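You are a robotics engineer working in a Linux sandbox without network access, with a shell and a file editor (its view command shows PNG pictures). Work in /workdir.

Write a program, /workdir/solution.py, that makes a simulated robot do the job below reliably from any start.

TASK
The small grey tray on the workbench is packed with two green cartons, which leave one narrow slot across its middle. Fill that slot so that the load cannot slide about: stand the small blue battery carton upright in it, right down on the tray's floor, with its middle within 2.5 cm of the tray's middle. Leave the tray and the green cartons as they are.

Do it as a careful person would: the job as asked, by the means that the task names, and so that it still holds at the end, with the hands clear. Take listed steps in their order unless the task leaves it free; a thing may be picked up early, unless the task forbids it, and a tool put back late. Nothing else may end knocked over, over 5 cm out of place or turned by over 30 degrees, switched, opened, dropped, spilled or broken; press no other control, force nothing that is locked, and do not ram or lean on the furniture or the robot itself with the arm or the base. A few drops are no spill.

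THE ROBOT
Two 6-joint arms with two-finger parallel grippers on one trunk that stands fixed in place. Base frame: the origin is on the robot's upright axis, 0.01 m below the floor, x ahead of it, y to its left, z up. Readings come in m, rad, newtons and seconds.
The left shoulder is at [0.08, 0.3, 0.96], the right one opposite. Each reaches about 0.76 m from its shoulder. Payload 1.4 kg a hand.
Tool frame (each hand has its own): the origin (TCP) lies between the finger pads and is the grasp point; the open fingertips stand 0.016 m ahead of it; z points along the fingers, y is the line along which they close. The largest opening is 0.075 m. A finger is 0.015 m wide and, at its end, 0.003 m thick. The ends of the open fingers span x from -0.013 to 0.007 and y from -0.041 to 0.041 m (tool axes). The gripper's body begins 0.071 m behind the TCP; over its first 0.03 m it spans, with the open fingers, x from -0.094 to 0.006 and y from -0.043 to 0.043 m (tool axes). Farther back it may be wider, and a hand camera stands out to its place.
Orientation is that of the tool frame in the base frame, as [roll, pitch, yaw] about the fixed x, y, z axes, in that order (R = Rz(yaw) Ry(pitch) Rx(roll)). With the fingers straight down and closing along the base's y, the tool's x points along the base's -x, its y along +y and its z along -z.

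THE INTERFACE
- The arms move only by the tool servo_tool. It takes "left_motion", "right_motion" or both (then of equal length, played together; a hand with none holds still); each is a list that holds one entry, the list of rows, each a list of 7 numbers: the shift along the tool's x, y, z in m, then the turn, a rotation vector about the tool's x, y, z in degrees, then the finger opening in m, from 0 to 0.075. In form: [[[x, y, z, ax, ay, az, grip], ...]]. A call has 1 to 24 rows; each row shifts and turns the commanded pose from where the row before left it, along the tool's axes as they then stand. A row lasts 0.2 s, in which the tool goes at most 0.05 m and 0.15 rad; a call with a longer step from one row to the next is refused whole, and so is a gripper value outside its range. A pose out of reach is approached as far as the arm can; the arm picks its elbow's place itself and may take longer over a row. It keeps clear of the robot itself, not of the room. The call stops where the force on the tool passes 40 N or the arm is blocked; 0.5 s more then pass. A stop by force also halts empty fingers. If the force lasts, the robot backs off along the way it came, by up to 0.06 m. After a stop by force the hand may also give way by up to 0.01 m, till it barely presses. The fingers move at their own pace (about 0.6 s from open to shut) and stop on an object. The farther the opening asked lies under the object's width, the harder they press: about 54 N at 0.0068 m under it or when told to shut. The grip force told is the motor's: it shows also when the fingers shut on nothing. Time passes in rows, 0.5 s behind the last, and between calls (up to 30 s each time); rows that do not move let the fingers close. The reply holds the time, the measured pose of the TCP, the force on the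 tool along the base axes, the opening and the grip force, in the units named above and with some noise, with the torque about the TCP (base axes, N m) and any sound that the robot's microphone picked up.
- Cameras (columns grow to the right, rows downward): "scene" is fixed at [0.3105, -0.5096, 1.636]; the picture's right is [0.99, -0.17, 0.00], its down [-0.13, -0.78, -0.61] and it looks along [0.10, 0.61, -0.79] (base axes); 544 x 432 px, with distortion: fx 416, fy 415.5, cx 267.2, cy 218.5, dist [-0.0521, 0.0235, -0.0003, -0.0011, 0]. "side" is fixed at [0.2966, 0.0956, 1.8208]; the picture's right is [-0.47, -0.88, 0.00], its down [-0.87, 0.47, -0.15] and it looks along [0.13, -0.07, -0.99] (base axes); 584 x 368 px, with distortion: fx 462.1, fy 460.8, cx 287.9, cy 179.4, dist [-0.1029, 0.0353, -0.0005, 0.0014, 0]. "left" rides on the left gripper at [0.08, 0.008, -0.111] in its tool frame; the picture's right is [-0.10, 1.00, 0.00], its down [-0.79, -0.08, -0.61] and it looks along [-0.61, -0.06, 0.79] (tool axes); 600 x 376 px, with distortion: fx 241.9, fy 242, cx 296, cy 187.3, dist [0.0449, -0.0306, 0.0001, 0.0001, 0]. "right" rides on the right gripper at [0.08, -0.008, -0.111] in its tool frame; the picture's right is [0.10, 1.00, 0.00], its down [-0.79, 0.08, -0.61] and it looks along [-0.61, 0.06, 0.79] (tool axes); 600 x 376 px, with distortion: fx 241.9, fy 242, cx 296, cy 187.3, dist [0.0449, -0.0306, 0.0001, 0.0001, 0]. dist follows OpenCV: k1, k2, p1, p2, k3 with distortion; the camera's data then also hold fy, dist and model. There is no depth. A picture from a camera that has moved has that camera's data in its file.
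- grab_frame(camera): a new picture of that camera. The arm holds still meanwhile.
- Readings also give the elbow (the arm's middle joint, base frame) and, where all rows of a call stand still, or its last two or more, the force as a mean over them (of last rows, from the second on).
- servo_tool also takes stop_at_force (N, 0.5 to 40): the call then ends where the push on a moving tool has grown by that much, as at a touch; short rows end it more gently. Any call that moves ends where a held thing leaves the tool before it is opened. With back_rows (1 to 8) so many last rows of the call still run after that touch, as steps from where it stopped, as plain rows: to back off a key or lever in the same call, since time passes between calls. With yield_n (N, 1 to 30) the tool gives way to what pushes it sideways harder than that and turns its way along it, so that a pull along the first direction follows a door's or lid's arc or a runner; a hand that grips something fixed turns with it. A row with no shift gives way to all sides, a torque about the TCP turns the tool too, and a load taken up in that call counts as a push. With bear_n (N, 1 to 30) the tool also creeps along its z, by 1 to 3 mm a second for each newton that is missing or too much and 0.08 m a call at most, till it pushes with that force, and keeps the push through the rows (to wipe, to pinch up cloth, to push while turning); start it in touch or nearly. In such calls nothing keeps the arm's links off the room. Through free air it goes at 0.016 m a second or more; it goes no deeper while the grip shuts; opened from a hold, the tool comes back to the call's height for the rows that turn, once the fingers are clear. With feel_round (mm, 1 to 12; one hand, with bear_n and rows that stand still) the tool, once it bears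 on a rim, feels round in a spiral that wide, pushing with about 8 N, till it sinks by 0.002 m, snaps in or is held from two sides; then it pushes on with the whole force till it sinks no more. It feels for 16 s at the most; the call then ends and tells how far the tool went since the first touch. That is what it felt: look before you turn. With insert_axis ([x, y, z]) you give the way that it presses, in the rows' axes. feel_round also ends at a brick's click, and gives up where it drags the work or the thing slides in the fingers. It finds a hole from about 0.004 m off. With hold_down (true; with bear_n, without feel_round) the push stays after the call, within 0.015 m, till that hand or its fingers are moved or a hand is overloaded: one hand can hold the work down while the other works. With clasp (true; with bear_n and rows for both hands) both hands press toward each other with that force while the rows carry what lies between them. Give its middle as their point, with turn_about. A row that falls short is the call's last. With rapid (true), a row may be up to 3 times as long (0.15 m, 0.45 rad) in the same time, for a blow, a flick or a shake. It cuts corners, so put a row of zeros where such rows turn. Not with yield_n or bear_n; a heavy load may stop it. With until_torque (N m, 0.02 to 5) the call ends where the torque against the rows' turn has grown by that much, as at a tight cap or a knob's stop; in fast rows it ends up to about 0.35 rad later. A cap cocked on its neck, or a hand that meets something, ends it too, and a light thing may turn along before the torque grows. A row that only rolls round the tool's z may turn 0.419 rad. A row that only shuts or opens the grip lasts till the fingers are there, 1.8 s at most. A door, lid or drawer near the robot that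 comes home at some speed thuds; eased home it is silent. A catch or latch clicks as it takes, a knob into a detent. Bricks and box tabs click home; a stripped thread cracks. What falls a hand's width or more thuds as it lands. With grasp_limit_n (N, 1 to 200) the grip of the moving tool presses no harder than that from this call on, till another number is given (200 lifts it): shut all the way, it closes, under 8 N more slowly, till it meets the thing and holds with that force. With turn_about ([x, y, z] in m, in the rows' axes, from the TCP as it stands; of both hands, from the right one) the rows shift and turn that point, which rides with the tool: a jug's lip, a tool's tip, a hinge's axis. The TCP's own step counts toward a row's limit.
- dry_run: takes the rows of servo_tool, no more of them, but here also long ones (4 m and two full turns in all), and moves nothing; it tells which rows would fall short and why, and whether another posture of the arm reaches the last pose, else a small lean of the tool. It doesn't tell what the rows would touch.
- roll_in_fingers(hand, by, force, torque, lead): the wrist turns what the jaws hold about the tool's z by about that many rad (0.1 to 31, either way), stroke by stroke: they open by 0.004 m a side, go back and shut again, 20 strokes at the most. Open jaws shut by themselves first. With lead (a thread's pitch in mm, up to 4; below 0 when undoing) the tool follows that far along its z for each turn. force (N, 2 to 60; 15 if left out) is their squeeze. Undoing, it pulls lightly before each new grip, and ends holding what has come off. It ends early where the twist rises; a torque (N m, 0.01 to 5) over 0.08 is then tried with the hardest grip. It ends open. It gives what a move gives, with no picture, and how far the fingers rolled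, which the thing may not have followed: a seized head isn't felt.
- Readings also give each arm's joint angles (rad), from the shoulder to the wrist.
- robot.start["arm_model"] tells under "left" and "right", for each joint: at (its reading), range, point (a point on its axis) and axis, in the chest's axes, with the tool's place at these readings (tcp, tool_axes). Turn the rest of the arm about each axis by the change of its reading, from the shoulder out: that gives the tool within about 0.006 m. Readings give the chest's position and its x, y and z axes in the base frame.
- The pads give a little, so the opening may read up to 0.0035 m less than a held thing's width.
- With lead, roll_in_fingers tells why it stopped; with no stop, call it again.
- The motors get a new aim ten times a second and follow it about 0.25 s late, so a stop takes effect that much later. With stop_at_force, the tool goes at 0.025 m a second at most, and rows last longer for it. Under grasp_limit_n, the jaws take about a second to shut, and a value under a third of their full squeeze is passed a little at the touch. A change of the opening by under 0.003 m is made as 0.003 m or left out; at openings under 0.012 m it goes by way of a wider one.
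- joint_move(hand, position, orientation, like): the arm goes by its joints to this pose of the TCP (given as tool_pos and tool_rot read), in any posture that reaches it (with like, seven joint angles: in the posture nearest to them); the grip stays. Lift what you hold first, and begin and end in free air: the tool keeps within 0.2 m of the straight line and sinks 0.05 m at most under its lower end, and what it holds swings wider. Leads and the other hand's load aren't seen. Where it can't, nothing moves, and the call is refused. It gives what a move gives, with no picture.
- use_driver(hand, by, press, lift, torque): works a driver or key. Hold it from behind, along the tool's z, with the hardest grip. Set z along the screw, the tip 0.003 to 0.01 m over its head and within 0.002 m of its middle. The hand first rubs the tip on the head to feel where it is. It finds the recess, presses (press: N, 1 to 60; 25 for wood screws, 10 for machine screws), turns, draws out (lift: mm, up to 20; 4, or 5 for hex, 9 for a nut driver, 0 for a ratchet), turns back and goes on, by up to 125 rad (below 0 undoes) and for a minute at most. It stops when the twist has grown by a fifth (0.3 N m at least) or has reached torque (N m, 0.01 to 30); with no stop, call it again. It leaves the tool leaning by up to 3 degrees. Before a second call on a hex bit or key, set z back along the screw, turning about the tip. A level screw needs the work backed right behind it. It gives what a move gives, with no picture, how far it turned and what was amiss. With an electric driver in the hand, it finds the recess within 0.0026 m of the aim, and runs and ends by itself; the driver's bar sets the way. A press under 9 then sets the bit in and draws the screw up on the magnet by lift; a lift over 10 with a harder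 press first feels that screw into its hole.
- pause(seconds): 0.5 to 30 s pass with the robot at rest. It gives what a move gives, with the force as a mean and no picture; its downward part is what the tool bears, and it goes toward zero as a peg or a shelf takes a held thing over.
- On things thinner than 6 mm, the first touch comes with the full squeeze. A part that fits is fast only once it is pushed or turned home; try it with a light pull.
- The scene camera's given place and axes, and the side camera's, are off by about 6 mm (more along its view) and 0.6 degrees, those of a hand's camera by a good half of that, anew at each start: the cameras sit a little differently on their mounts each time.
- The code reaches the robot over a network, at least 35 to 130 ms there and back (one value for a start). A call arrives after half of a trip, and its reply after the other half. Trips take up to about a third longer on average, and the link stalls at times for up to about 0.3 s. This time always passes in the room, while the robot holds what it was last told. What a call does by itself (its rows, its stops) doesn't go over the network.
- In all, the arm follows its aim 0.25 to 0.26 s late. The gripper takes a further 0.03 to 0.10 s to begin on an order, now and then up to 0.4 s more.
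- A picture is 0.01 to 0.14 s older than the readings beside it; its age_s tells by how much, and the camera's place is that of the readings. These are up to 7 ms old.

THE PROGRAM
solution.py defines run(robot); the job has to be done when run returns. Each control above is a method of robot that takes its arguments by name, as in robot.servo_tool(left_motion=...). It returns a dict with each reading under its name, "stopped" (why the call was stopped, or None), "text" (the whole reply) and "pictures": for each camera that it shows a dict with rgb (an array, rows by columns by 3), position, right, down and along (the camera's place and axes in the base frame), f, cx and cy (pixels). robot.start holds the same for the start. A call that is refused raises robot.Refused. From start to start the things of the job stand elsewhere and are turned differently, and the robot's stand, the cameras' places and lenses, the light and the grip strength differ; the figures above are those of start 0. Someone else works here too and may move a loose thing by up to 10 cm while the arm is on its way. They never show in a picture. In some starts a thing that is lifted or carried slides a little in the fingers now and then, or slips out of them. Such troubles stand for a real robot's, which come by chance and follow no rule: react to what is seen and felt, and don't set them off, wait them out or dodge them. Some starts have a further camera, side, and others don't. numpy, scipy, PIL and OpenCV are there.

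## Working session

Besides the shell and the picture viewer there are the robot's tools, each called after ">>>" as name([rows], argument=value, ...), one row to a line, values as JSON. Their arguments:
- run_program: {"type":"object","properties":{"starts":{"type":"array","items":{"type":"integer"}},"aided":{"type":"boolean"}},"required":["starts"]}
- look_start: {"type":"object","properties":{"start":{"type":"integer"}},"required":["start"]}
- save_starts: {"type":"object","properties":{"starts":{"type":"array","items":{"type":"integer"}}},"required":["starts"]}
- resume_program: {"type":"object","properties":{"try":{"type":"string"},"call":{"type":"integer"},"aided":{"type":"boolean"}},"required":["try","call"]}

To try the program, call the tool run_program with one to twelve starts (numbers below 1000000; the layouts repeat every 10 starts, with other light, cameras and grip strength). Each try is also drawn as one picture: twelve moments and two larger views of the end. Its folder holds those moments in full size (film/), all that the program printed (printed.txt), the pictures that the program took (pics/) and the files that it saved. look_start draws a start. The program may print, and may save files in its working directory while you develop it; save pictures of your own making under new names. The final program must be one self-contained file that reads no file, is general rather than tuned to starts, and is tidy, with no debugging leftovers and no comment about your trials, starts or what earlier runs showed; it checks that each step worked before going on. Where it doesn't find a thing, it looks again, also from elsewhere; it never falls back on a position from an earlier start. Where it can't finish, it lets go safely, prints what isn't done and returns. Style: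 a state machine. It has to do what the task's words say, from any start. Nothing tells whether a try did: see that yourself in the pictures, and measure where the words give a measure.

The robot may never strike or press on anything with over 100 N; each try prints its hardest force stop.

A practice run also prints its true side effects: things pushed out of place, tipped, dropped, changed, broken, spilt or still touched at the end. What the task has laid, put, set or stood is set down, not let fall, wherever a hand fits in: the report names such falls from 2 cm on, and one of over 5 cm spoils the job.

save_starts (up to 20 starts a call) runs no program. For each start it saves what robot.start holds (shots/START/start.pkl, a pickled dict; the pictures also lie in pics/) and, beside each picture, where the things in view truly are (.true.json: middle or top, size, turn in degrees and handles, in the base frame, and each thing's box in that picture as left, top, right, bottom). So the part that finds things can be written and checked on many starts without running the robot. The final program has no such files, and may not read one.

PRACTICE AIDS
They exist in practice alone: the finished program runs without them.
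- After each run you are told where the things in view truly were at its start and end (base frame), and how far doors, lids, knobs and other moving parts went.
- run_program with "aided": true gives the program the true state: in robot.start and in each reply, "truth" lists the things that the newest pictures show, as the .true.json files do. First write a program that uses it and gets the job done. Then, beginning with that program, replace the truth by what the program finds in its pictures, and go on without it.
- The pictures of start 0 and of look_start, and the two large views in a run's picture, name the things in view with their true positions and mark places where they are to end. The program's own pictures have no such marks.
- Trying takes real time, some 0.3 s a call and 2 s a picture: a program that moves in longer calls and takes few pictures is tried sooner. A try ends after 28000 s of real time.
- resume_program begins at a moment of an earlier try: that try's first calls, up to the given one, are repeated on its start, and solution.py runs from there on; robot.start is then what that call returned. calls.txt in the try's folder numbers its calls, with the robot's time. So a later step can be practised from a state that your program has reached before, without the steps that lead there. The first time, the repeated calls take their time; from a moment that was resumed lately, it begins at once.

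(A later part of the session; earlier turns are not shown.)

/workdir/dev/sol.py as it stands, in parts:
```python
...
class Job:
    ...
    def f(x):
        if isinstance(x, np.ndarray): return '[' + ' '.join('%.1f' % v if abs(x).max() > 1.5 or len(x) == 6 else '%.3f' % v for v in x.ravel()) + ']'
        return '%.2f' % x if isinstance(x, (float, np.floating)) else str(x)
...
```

>>> run_program(starts=[1000,1111,1222,1333,1444,1555,1666,1777,1888,1999])

```text
start 1000: the program ran to its end; ended at 69 s after 50 calls; force stops 0; side effects: none; picture: runs/021_start1000/film.png
truly, at the start (base frame, m): battery carton middle [0.543, 0.086, 0.892], turned 5.0 degrees; used ball tray top [0.521, 0.195, 0.868], turned 29.0 degrees; soap carton middle [0.482, 0.173, 0.883], turned 119.0 degrees; used ball tray middle [0.521, 0.195, 0.885], turned 29.0 degrees; soap carton middle [0.56, 0.216, 0.883], turned 119.0 degrees; green pulse sensor middle [0.72, 0.314, 0.872], turned -76.0 degrees; blue pulse sensor middle [0.715, 0.368, 0.872], turned -74.0 degrees; yellow pulse sensor middle [0.725, 0.259, 0.872], turned -73.0 degrees; red pulse sensor middle [0.71, 0.423, 0.872], turned -86.0 degrees; cable stirrup handle middle [0.849, 0.356, 0.88], turned -85.0 degrees; one kilo vinyl dumbbell middle [0.77, 0.097, 0.892], turned -77.0 degrees; orange hand gripper handle middle [0.785, 0.498, 0.876], turned to -0.0 degrees (shut 0.0, open 24.0); red table tennis bat middle [0.841, -0.336, 0.876], turned -5.0 degrees
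truly, at the end (base frame, m): battery carton middle [0.522, 0.197, 0.895], turned -62.0 degrees; used ball tray top [0.524, 0.194, 0.868], turned 28.0 degrees; soap carton middle [0.484, 0.173, 0.883], turned 118.0 degrees; used ball tray middle [0.524, 0.194, 0.885], turned 28.0 degrees; soap carton middle [0.563, 0.215, 0.883], turned 118.0 degrees; red pulse sensor middle [0.71, 0.423, 0.872], turned -86.0 degrees; blue pulse sensor middle [0.715, 0.368, 0.872], turned -74.0 degrees; green pulse sensor middle [0.72, 0.314, 0.872], turned -76.0 degrees
truly, parts that move: orange hand gripper handle turns from 0 (shut) to 24 (open) degrees: -0 at the start, -0 to -0 on the way, -0 at the end; bench scale hold key slides from 0 (shut) to 3 (open) mm: -0 at the start, -0 to -0 on the way, -0 at the end
Done: the battery carton stands in the slot.

start 1111: the program ran to its end; ended at 94 s after 73 calls; force stops 0; side effects: none; picture: runs/021_start1111/film.png
truly, at the start (base frame, m): battery carton middle [0.529, -0.105, 0.889], turned 3.0 degrees; used ball tray top [0.498, 0.067, 0.865], turned -22.0 degrees; soap carton middle [0.457, 0.084, 0.88], turned 68.0 degrees; used ball tray middle [0.498, 0.067, 0.882], turned -22.0 degrees; soap carton middle [0.539, 0.05, 0.88], turned 68.0 degrees; blue pulse sensor middle [0.696, 0.307, 0.869], turned -76.0 degrees; red pulse sensor middle [0.693, 0.362, 0.869], turned -88.0 degrees; green pulse sensor middle [0.699, 0.252, 0.869], turned -78.0 degrees; yellow pulse sensor middle [0.702, 0.197, 0.869], turned -75.0 degrees; cable stirrup handle middle [0.83, 0.29, 0.877], turned -87.0 degrees; orange hand gripper handle middle [0.77, 0.435, 0.873], turned to -0.0 degrees (shut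 0.0, open 24.0); red table tennis bat middle [0.797, -0.401, 0.873], turned -7.0 degrees; orange hand gripper middle [0.785, 0.483, 0.873], turned -82.0 degrees; one kilo vinyl dumbbell middle [0.742, 0.034, 0.889], turned -79.0 degrees; green tape roll middle [0.808, -0.152, 0.881], turned -87.0 degrees
truly, at the end (base frame, m): battery carton middle [0.498, 0.071, 0.892], turned 68.0 degrees; used ball tray top [0.498, 0.067, 0.865], turned -22.0 degrees; soap carton middle [0.457, 0.084, 0.88], turned 68.0 degrees; red pulse sensor middle [0.693, 0.362, 0.869], turned -88.0 degrees; blue pulse sensor middle [0.696, 0.307, 0.869], turned -76.0 degrees; used ball tray middle [0.498, 0.067, 0.882], turned -22.0 degrees; green pulse sensor middle [0.699, 0.252, 0.869], turned -78.0 degrees
truly, parts that move: orange hand gripper handle turns from 0 (shut) to 24 (open) degrees: -0 at the start, -0 to -0 on the way, -0 at the end; bench scale hold key slides from 0 (shut) to 3 (open) mm: -0 at the start, -0 to -0 on the way, -0 at the end; bench scale tare key slides from 0 (shut) to 3 (open) mm: -0 at the start, -0 to -0 on the way, -0 at the end
Done: the battery carton stands in the slot.

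start 1222: the program ran to its end; ended at 59 s after 55 calls; force stops 0; side effects: none; picture: runs/021_start1222/film.png
truly, at the start (base frame, m): battery carton middle [0.481, -0.14, 0.895], turned 1.0 degrees; used ball tray top [0.526, 0.064, 0.871], turned 133.0 degrees; soap carton middle [0.496, 0.097, 0.886], turned -137.0 degrees; used ball tray middle [0.526, 0.064, 0.888], turned 133.0 degrees; soap carton middle [0.556, 0.031, 0.886], turned -137.0 degrees; green tape roll middle [0.778, -0.179, 0.887], turned -89.0 degrees; red table tennis bat middle [0.781, -0.426, 0.878], turned -9.0 degrees; blue pulse sensor middle [0.708, 0.285, 0.875], turned -78.0 degrees; red pulse sensor middle [0.707, 0.34, 0.875], turned -90.0 degrees; green pulse sensor middle [0.709, 0.23, 0.875], turned -80.0 degrees; yellow pulse sensor middle [0.71, 0.175, 0.875], turned -77.0 degrees
truly, at the end (base frame, m): battery carton middle [0.53, 0.066, 0.898], turned 43.0 degrees; used ball tray top [0.526, 0.064, 0.871], turned 133.0 degrees; soap carton middle [0.496, 0.097, 0.886], turned -137.0 degrees; red pulse sensor middle [0.707, 0.34, 0.875], turned -90.0 degrees; blue pulse sensor middle [0.708, 0.285, 0.875], turned -78.0 degrees; used ball tray middle [0.526, 0.064, 0.888], turned 133.0 degrees
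truly, parts that move: bench scale hold key slides from 0 (shut) to 3 (open) mm: -0 at the start, -0 to -0 on the way, -0 at the end; orange hand gripper handle turns from 0 (shut) to 24 (open) degrees: -0 at the start, -0 to -0 on the way, -0 at the end
Done: the battery carton stands in the slot.

start 1333: the program ran to its end; ended at 57 s after 46 calls; force stops 0; side effects: none; picture: runs/021_start1333/film.png
truly, at the start (base frame, m): battery carton middle [0.472, -0.141, 0.884], turned -1.0 degrees; used ball tray top [0.492, 0.109, 0.86], turned -85.0 degrees; soap carton middle [0.488, 0.153, 0.875], turned 5.0 degrees; used ball tray middle [0.492, 0.109, 0.877], turned -85.0 degrees; soap carton middle [0.496, 0.064, 0.875], turned 5.0 degrees; red pulse sensor middle [0.713, 0.312, 0.864], turned -92.0 degrees; blue pulse sensor middle [0.713, 0.257, 0.864], turned -80.0 degrees; green pulse sensor middle [0.712, 0.202, 0.864], turned -82.0 degrees; yellow pulse sensor middle [0.711, 0.147, 0.864], turned -79.0 degrees; red table tennis bat middle [0.762, -0.456, 0.867], turned -11.0 degrees; orange hand gripper handle middle [0.796, 0.379, 0.868], turned to -0.0 degrees (shut 0.0, open 24.0); green tape roll middle [0.804, -0.209, 0.876], turned -91.0 degrees; cable stirrup handle middle [0.845, 0.23, 0.872], turned -91.0 degrees; orange hand gripper middle [0.815, 0.427, 0.868], turned -86.0 degrees; one kilo vinyl dumbbell middle [0.738, -0.018, 0.883], turned -83.0 degrees
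truly, at the end (base frame, m): battery carton middle [0.497, 0.11, 0.887], turned 5.0 degrees; used ball tray top [0.492, 0.109, 0.86], turned -85.0 degrees; soap carton middle [0.489, 0.153, 0.875], turned 5.0 degrees; used ball tray middle [0.492, 0.109, 0.877], turned -85.0 degrees; soap carton middle [0.496, 0.065, 0.875], turned 5.0 degrees; red pulse sensor middle [0.713, 0.312, 0.864], turned -92.0 degrees
truly, parts that move: orange hand gripper handle turns from 0 (shut) to 24 (open) degrees: -0 at the start, -0 to -0 on the way, -0 at the end; bench scale hold key slides from 0 (shut) to 3 (open) mm: -0 at the start, -0 to -0 on the way, -0 at the end
Done: the battery carton stands in the slot.

start 1444: the program ran to its end; ended at 62 s after 51 calls; force stops 0; side effects: none; picture: runs/021_start1444/film.png
truly, at the start (base frame, m): battery carton middle [0.459, -0.103, 0.893], turned -7.0 degrees; used ball tray top [0.554, 0.061, 0.869], turned 124.0 degrees; soap carton middle [0.53, 0.097, 0.883], turned -146.0 degrees; green tape roll middle [0.649, -0.261, 0.884], turned -97.0 degrees; used ball tray middle [0.554, 0.061, 0.885], turned 124.0 degrees; soap carton middle [0.579, 0.024, 0.883], turned -146.0 degrees; red pulse sensor middle [0.747, 0.252, 0.872], turned -97.0 degrees; blue pulse sensor middle [0.74, 0.197, 0.872], turned -86.0 degrees; green pulse sensor middle [0.734, 0.142, 0.872], turned -88.0 degrees; red table tennis bat middle [0.718, -0.518, 0.876], turned -17.0 degrees; yellow pulse sensor middle [0.728, 0.088, 0.872], turned -85.0 degrees; one kilo vinyl dumbbell middle [0.738, -0.08, 0.892], turned -89.0 degrees; orange hand gripper handle middle [0.836, 0.31, 0.876], turned to -0.0 degrees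 (shut 0.0, open 24.0)
truly, at the end (base frame, m): battery carton middle [0.562, 0.067, 0.896], turned 34.0 degrees; used ball tray top [0.554, 0.061, 0.869], turned 124.0 degrees; green tape roll middle [0.649, -0.261, 0.884], turned -97.0 degrees; soap carton middle [0.53, 0.097, 0.883], turned -146.0 degrees; red table tennis bat middle [0.718, -0.518, 0.876], turned -17.0 degrees
truly, parts that move: orange hand gripper handle turns from 0 (shut) to 24 (open) degrees: -0 at the start, -0 to -0 on the way, -0 at the end
Done: the battery carton stands in the slot.

start 1555: the program ran to its end; ended at 72 s after 53 calls; force stops 0; side effects: none; picture: runs/021_start1555/film.png
truly, at the start (base frame, m): battery carton middle [0.592, -0.042, 0.883], turned -2.0 degrees; used ball tray top [0.565, 0.192, 0.858], turned -49.0 degrees; soap carton middle [0.536, 0.225, 0.873], turned 41.0 degrees; used ball tray middle [0.565, 0.192, 0.875], turned -49.0 degrees; soap carton middle [0.594, 0.158, 0.873], turned 41.0 degrees; blue pulse sensor middle [0.762, 0.286, 0.862], turned -82.0 degrees; red pulse sensor middle [0.764, 0.341, 0.862], turned -93.0 degrees; green pulse sensor middle [0.76, 0.231, 0.862], turned -83.0 degrees; yellow pulse sensor middle [0.757, 0.176, 0.862], turned -80.0 degrees; red table tennis bat middle [0.795, -0.428, 0.866], turned -12.0 degrees; green tape roll middle [0.827, -0.182, 0.874], turned -92.0 degrees
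truly, at the end (base frame, m): battery carton middle [0.568, 0.191, 0.886], turned 41.0 degrees; used ball tray top [0.566, 0.192, 0.858], turned -49.0 degrees; soap carton middle [0.537, 0.225, 0.873], turned 41.0 degrees; used ball tray middle [0.566, 0.192, 0.875], turned -49.0 degrees; soap carton middle [0.596, 0.158, 0.873], turned 41.0 degrees
truly, parts that move: bench scale hold key slides from 0 (shut) to 3 (open) mm: -0 at the start, -0 to -0 on the way, -0 at the end; bench scale tare key slides from 0 (shut) to 3 (open) mm: -0 at the start, -0 to -0 on the way, -0 at the end; orange hand gripper handle turns from 0 (shut) to 24 (open) degrees: -0 at the start, -0 to -0 on the way, -0 at the end
Done: the battery carton stands in the slot.

start 1666: the program ran to its end; ended at 55 s after 43 calls; force stops 0; side effects: none; picture: runs/021_start1666/film.png
truly, at the start (base frame, m): battery carton middle [0.492, 0.02, 0.888], turned 4.0 degrees; used ball tray top [0.513, 0.156, 0.864], turned -50.0 degrees; soap carton middle [0.484, 0.19, 0.879], turned 40.0 degrees; used ball tray middle [0.513, 0.156, 0.881], turned -50.0 degrees; soap carton middle [0.541, 0.123, 0.879], turned 40.0 degrees; blue pulse sensor middle [0.726, 0.344, 0.868], turned -75.0 degrees; green pulse sensor middle [0.729, 0.289, 0.868], turned -77.0 degrees; red pulse sensor middle [0.722, 0.399, 0.868], turned -87.0 degrees; yellow pulse sensor middle [0.733, 0.235, 0.868], turned -74.0 degrees; cable stirrup handle middle [0.86, 0.329, 0.876], turned -86.0 degrees; orange hand gripper handle middle [0.799, 0.473, 0.872], turned to -0.0 degrees (shut 0.0, open 24.0); one kilo vinyl dumbbell middle [0.774, 0.072, 0.888], turned -78.0 degrees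; red table tennis bat middle [0.835, -0.362, 0.872], turned -6.0 degrees
truly, at the end (base frame, m): battery carton middle [0.514, 0.156, 0.891], turned 40.0 degrees; used ball tray top [0.513, 0.156, 0.864], turned -50.0 degrees; soap carton middle [0.485, 0.19, 0.879], turned 40.0 degrees; used ball tray middle [0.513, 0.156, 0.881], turned -50.0 degrees; soap carton middle [0.542, 0.122, 0.879], turned 40.0 degrees; red pulse sensor middle [0.722, 0.399, 0.868], turned -87.0 degrees; blue pulse sensor middle [0.726, 0.344, 0.868], turned -75.0 degrees
truly, parts that move: orange hand gripper handle turns from 0 (shut) to 24 (open) degrees: -0 at the start, -0 to -0 on the way, -0 at the end
Done: the battery carton stands in the slot.

start 1777: the program ran to its end; ended at 67 s after 47 calls; force stops 0; side effects: none; picture: runs/021_start1777/film.png
truly, at the start (base frame, m): battery carton middle [0.539, 0.076, 0.883], turned 7.0 degrees; used ball tray top [0.542, 0.249, 0.858], turned -152.0 degrees; soap carton middle [0.503, 0.229, 0.873], turned -62.0 degrees; used ball tray middle [0.542, 0.249, 0.875], turned -152.0 degrees; soap carton middle [0.581, 0.27, 0.873], turned -62.0 degrees; green pulse sensor middle [0.719, 0.344, 0.862], turned -74.0 degrees; yellow pulse sensor middle [0.726, 0.289, 0.862], turned -72.0 degrees; blue pulse sensor middle [0.713, 0.398, 0.862], turned -73.0 degrees; red pulse sensor middle [0.707, 0.453, 0.862], turned -84.0 degrees; one kilo vinyl dumbbell middle [0.774, 0.128, 0.882], turned -75.0 degrees; cable stirrup handle middle [0.848, 0.389, 0.87], turned -83.0 degrees; green tape roll middle [0.758, -0.065, 0.874], turned -83.0 degrees; orange hand gripper handle middle [0.78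, 0.53, 0.866], turned to -0.0 degrees (shut 0.0, open 24.0)
truly, at the end (base frame, m): battery carton middle [0.544, 0.248, 0.886], turned -63.0 degrees; used ball tray top [0.542, 0.249, 0.858], turned -152.0 degrees; soap carton middle [0.503, 0.229, 0.873], turned -62.0 degrees; used ball tray middle [0.542, 0.249, 0.875], turned -152.0 degrees; soap carton middle [0.581, 0.27, 0.873], turned -62.0 degrees; red pulse sensor middle [0.707, 0.453, 0.862], turned -84.0 degrees; blue pulse sensor middle [0.713, 0.398, 0.862], turned -73.0 degrees; green pulse sensor middle [0.719, 0.344, 0.862], turned -74.0 degrees; yellow pulse sensor middle [0.726, 0.289, 0.862], turned -72.0 degrees
truly, parts that move: orange hand gripper handle turns from 0 (shut) to 24 (open) degrees: -0 at the start, -0 to -0 on the way, -0 at the end; bench scale hold key slides from 0 (shut) to 3 (open) mm: -0 at the start, -0 to -0 on the way, -0 at the end
Done: the battery carton stands in the slot.

start 1888: the program ran to its end; ended at 69 s after 59 calls; force stops 0; side effects: none; picture: runs/021_start1888/film.png
truly, at the start (base frame, m): battery carton middle [0.538, 0.025, 0.884], turned 1.0 degrees; used ball tray top [0.568, 0.204, 0.86], turned -60.0 degrees; soap carton middle [0.546, 0.243, 0.875], turned 30.0 degrees; used ball tray middle [0.568, 0.204, 0.877], turned -60.0 degrees; soap carton middle [0.59, 0.165, 0.875], turned 30.0 degrees; blue pulse sensor middle [0.742, 0.331, 0.864], turned -78.0 degrees; green pulse sensor middle [0.743, 0.276, 0.864], turned -80.0 degrees; red pulse sensor middle [0.741, 0.386, 0.864], turned -90.0 degrees; yellow pulse sensor middle [0.744, 0.221, 0.864], turned -77.0 degrees; green tape roll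 middle [0.715, -0.135, 0.876], turned -89.0 degrees; red table tennis bat middle [0.817, -0.381, 0.867], turned -9.0 degrees; cable stirrup handle middle [0.875, 0.308, 0.872], turned -89.0 degrees
truly, at the end (base frame, m): battery carton middle [0.574, 0.208, 0.887], turned 30.0 degrees; used ball tray top [0.568, 0.204, 0.86], turned -60.0 degrees; soap carton middle [0.546, 0.243, 0.875], turned 30.0 degrees; used ball tray middle [0.568, 0.204, 0.877], turned -60.0 degrees; soap carton middle [0.59, 0.166, 0.875], turned 30.0 degrees; red pulse sensor middle [0.741, 0.386, 0.864], turned -90.0 degrees
truly, parts that move: bench scale hold key slides from 0 (shut) to 3 (open) mm: -0 at the start, -0 to -0 on the way, -0 at the end; orange hand gripper handle turns from 0 (shut) to 24 (open) degrees: -0 at the start, -0 to -0 on the way, -0 at the end
Done: the battery carton stands in the slot.

start 1999: the program ran to its end; ended at 70 s after 45 calls; force stops 0; side effects: none; picture: runs/021_start1999/film.png
truly, at the start (base frame, m): battery carton middle [0.595, -0.1, 0.878], turned 1.0 degrees; used ball tray top [0.555, 0.075, 0.854], turned 165.0 degrees; soap carton middle [0.512, 0.086, 0.868], turned -105.0 degrees; used ball tray middle [0.555, 0.075, 0.87], turned 165.0 degrees; soap carton middle [0.598, 0.063, 0.868], turned -105.0 degrees; blue pulse sensor middle [0.746, 0.299, 0.857], turned -78.0 degrees; red pulse sensor middle [0.745, 0.354, 0.857], turned -90.0 degrees; green pulse sensor middle [0.747, 0.244, 0.857], turned -80.0 degrees; yellow pulse sensor middle [0.748, 0.189, 0.857], turned -77.0 degrees; red table tennis bat middle [0.82, -0.412, 0.861], turned -9.0 degrees; cable stirrup handle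 middle [0.879, 0.277, 0.865], turned -89.0 degrees; orange hand gripper handle middle [0.825, 0.424, 0.861], turned to -0.0 degrees (shut 0.0, open 24.0)
truly, at the end (base frame, m): battery carton middle [0.555, 0.074, 0.881], turned 75.0 degrees; used ball tray top [0.556, 0.075, 0.854], turned 165.0 degrees; soap carton middle [0.513, 0.087, 0.868], turned -105.0 degrees; used ball tray middle [0.556, 0.075, 0.87], turned 165.0 degrees
truly, parts that move: orange hand gripper handle turns from 0 (shut) to 24 (open) degrees: -0 at the start, -0 to -0 on the way, -0 at the end; bench scale hold key slides from 0 (shut) to 3 (open) mm: -0 at the start, -0 to -0 on the way, -0 at the end; bench scale tare key slides from 0 (shut) to 3 (open) mm: -0 at the start, -0 to -0 on the way, -0 at the end
Done: the battery carton stands in the slot.
```

```bash
cd /workdir; ls runs/021_start1111 runs/021_start1111/film | head -30; head -4 runs/021_start1111/calls.txt; grep -il "stop\|left the" runs/021_*/calls.txt; python3 - <<'E'
import cv2,glob,numpy as np
R=sorted(glob.glob('runs/021_*'))
ims=[]
for r in R:
    a=cv2.imread(r+'/film.png')[600:1000,40:600];a=cv2.resize(a,(392,280));cv2.putText(a,r[-4:],(5,20),0,.7,(0,255,255),2);ims.append(a)
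cv2.imwrite('/tmp/a.png',np.vstack([np.hstack(ims[:5]),np.hstack(ims[5:])]))
rows=[]
for r in R:
    fs=[f for f in sorted(glob.glob(r+'/pics/*.png')) if '/000_' not in f and ('left' in f or 'right' in f)][2:]
    print(r,[f.split('/')[-1][1:5] for f in fs])
    t=[cv2.resize(cv2.imread(f)[::-1,::-1][60:376,130:470],(112,104),interpolation=cv2.INTER_AREA) for f in fs[:17]]
    rows.append(np.hstack(t+[np.zeros((104,112,3),np.uint8)]*(17-len(t))))
cv2.imwrite('/tmp/b.png',np.vstack(rows))
E
```

```text
runs/021_start1111:
calls.txt
film
film.png
pics
printed.txt
solution.py

runs/021_start1111/film:
00_0s.png
01_5s.png
02_15s.png
03_20s.png
04_33s.png
05_41s.png
06_53s.png
07_63s.png
08_75s.png
09_81s.png
10_94s.png
11_94s.png
1 1.6 s servo_tool
2 1.7 s grab_frame
3 3.3 s servo_tool
4 3.4 s grab_frame
runs/021_start1000 ['12_l', '14_l', '20_l', '22_l', '27_l', '31_l', '35_l', '38_l', '40_l', '42_l', '45_l', '53_l', '59_l']
runs/021_start1111 ['12_r', '14_r', '20_r', '22_r', '28_r', '34_r', '37_r', '39_r', '45_r', '51_r', '54_r', '60_r', '62_r', '65_r', '67_r', '69_r', '71_r', '79_r', '85_r']
runs/021_start1222 ['12_r', '15_r', '21_r', '25_r', '29_r', '33_r', '35_r', '37_r', '39_r', '42_r', '44_r', '46_r', '48_r', '55_r', '62_r']
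runs/021_start1333 ['12_r', '16_r', '19_r', '24_r', '28_r', '30_r', '32_r', '34_r', '37_r', '39_r', '46_r', '52_r']
runs/021_start1444 ['12_r', '14_r', '20_r', '22_r', '26_r', '31_r', '33_r', '35_r', '38_r', '40_r', '42_r', '49_r', '59_r']
runs/021_start1555 ['12_r', '16_l', '19_l', '24_l', '29_l', '33_l', '35_l', '38_l', '40_l', '42_l', '44_l', '47_l', '55_l', '62_l']
runs/021_start1666 ['12_l', '14_l', '18_l', '22_l', '25_l', '29_l', '31_l', '33_l', '35_l', '42_l', '48_l']
runs/021_start1777 ['12_l', '14_l', '20_l', '24_l', '31_l', '33_l', '36_l', '38_l', '40_l', '42_l', '49_l', '55_l']
runs/021_start1888 ['12_l', '14_l', '16_l', '19_l', '21_l', '27_l', '31_l', '36_l', '40_l', '42_l', '45_l', '47_l', '49_l', '51_l', '60_l', '68_l']
runs/021_start1999 ['12_r', '17_r', '20_r', '25_r', '30_r', '33_r', '35_r', '38_r', '40_r', '47_r', '53_r']
```

View /tmp/a.png

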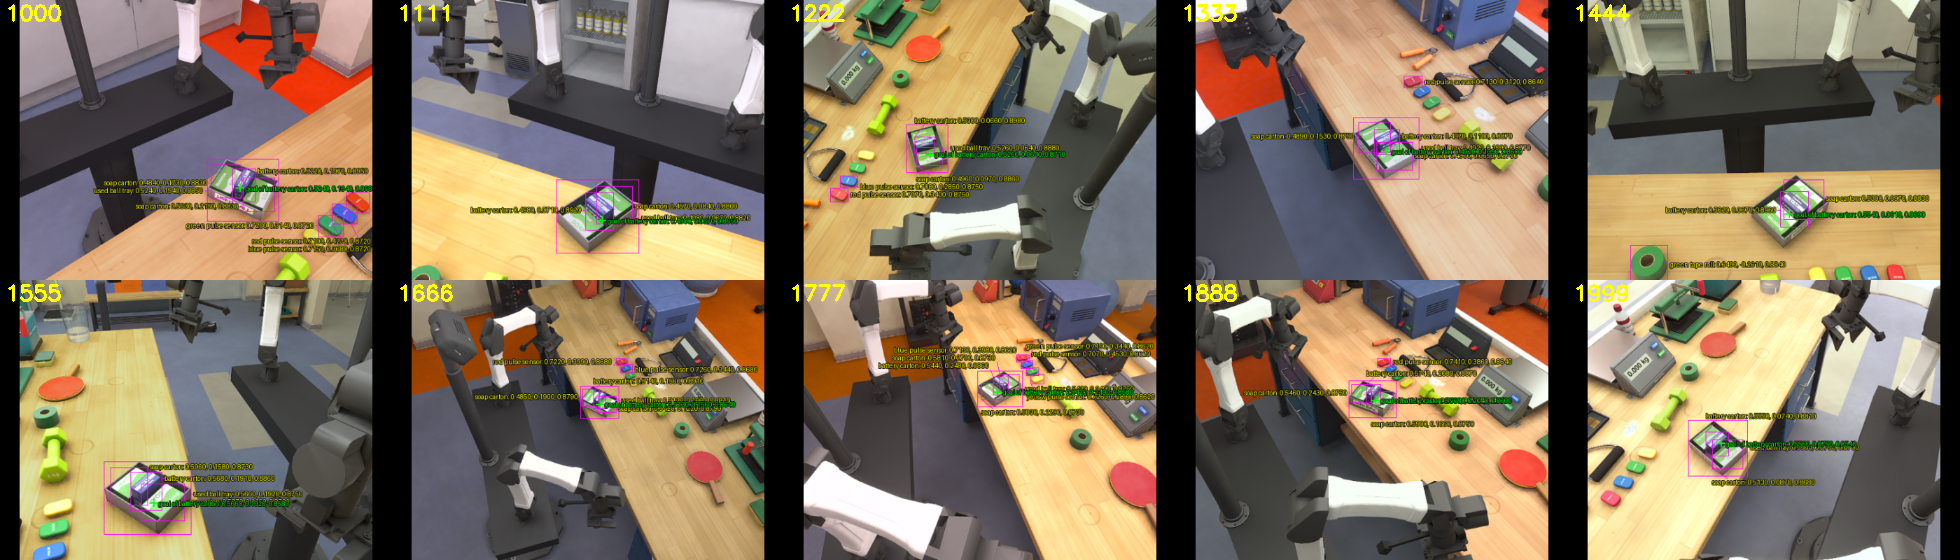

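View /tmp/b.png

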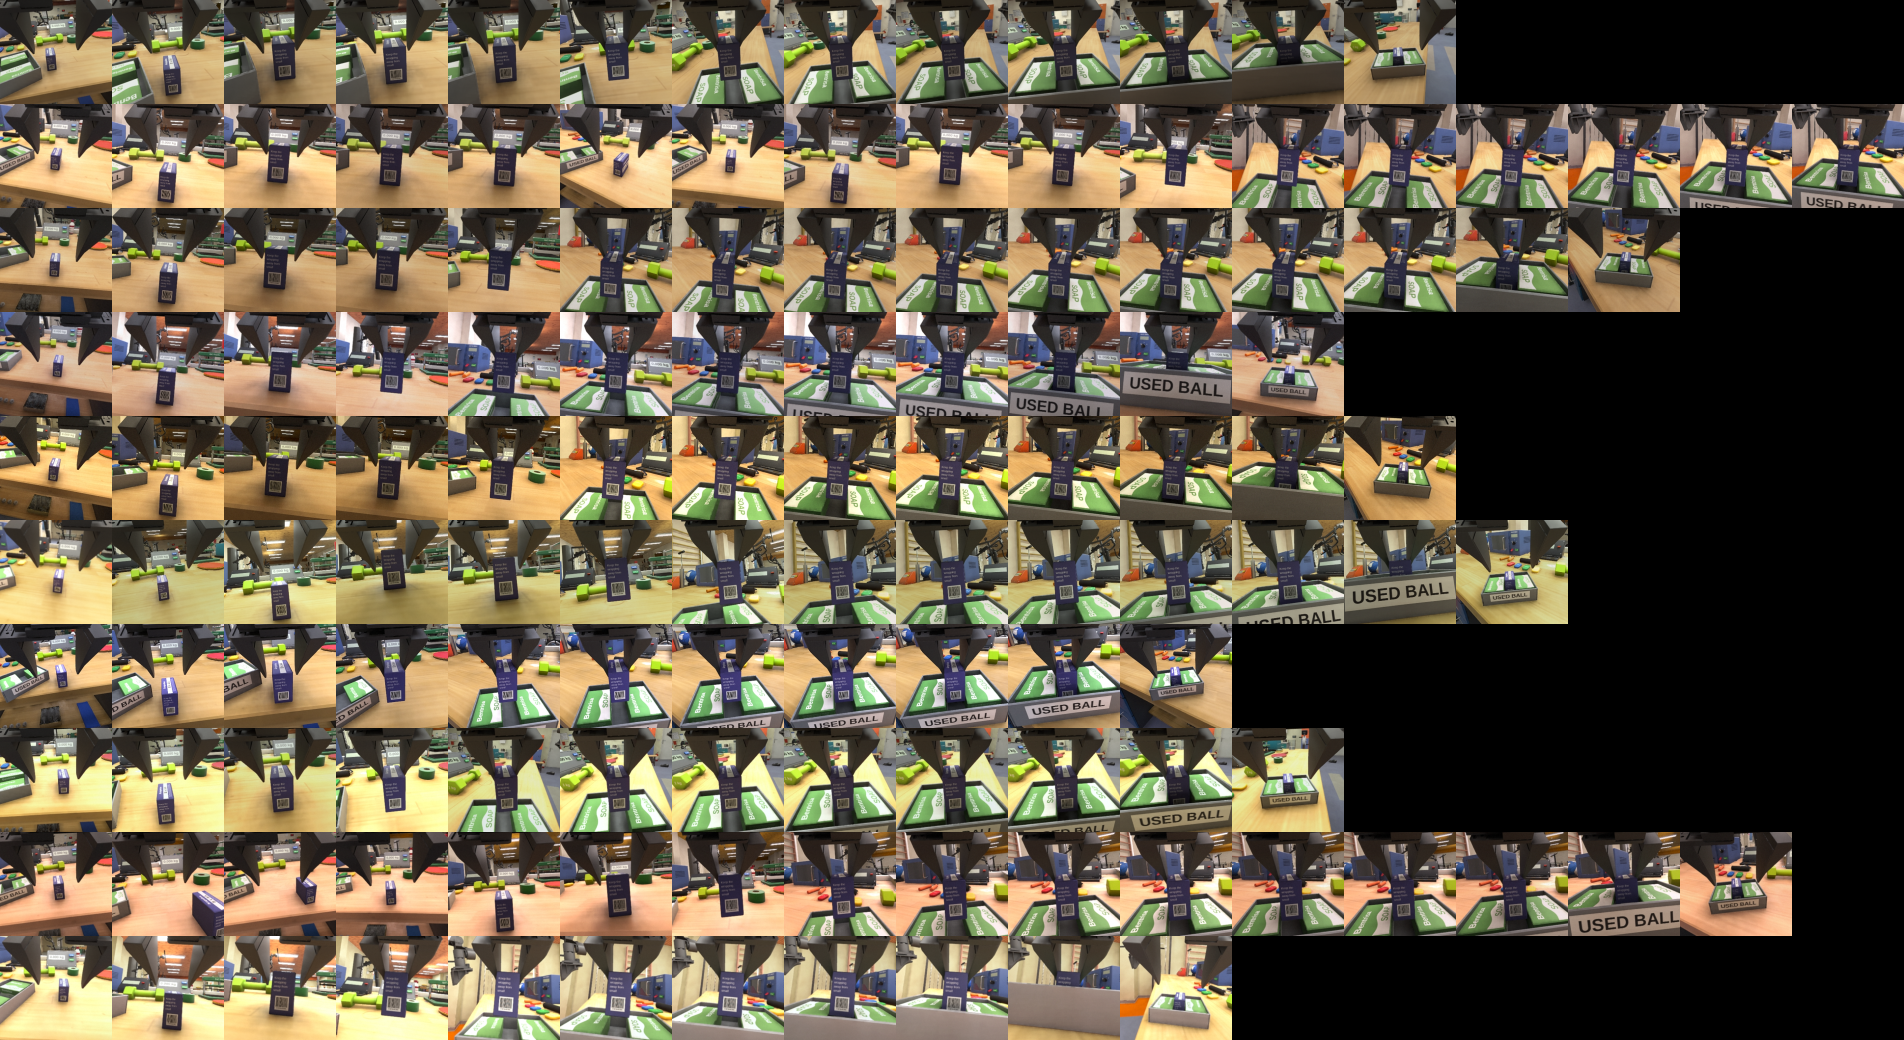

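```bash
cd /workdir; sed -n 22,30p runs/021_start1111/calls.txt | xargs; python3 - <<'E'
import cv2,numpy as np
r='runs/021_start1111/'
a=[cv2.resize(cv2.imread(r+f),(480,340)) for f in('film/03_20s.png','film/04_33s.png','film/05_41s.png')]
cv2.imwrite('/tmp/a.png',np.hstack(a))
E
```

```text
22 26.4 s servo_tool 23 27.2 s servo_tool 24 27.3 s grab_frame 25 30.0 s servo_tool 26 32.7 s servo_tool 27 33.7 s servo_tool 28 36.3 s servo_tool 29 36.4 s grab_frame 30 41.0 s servo_tool
```

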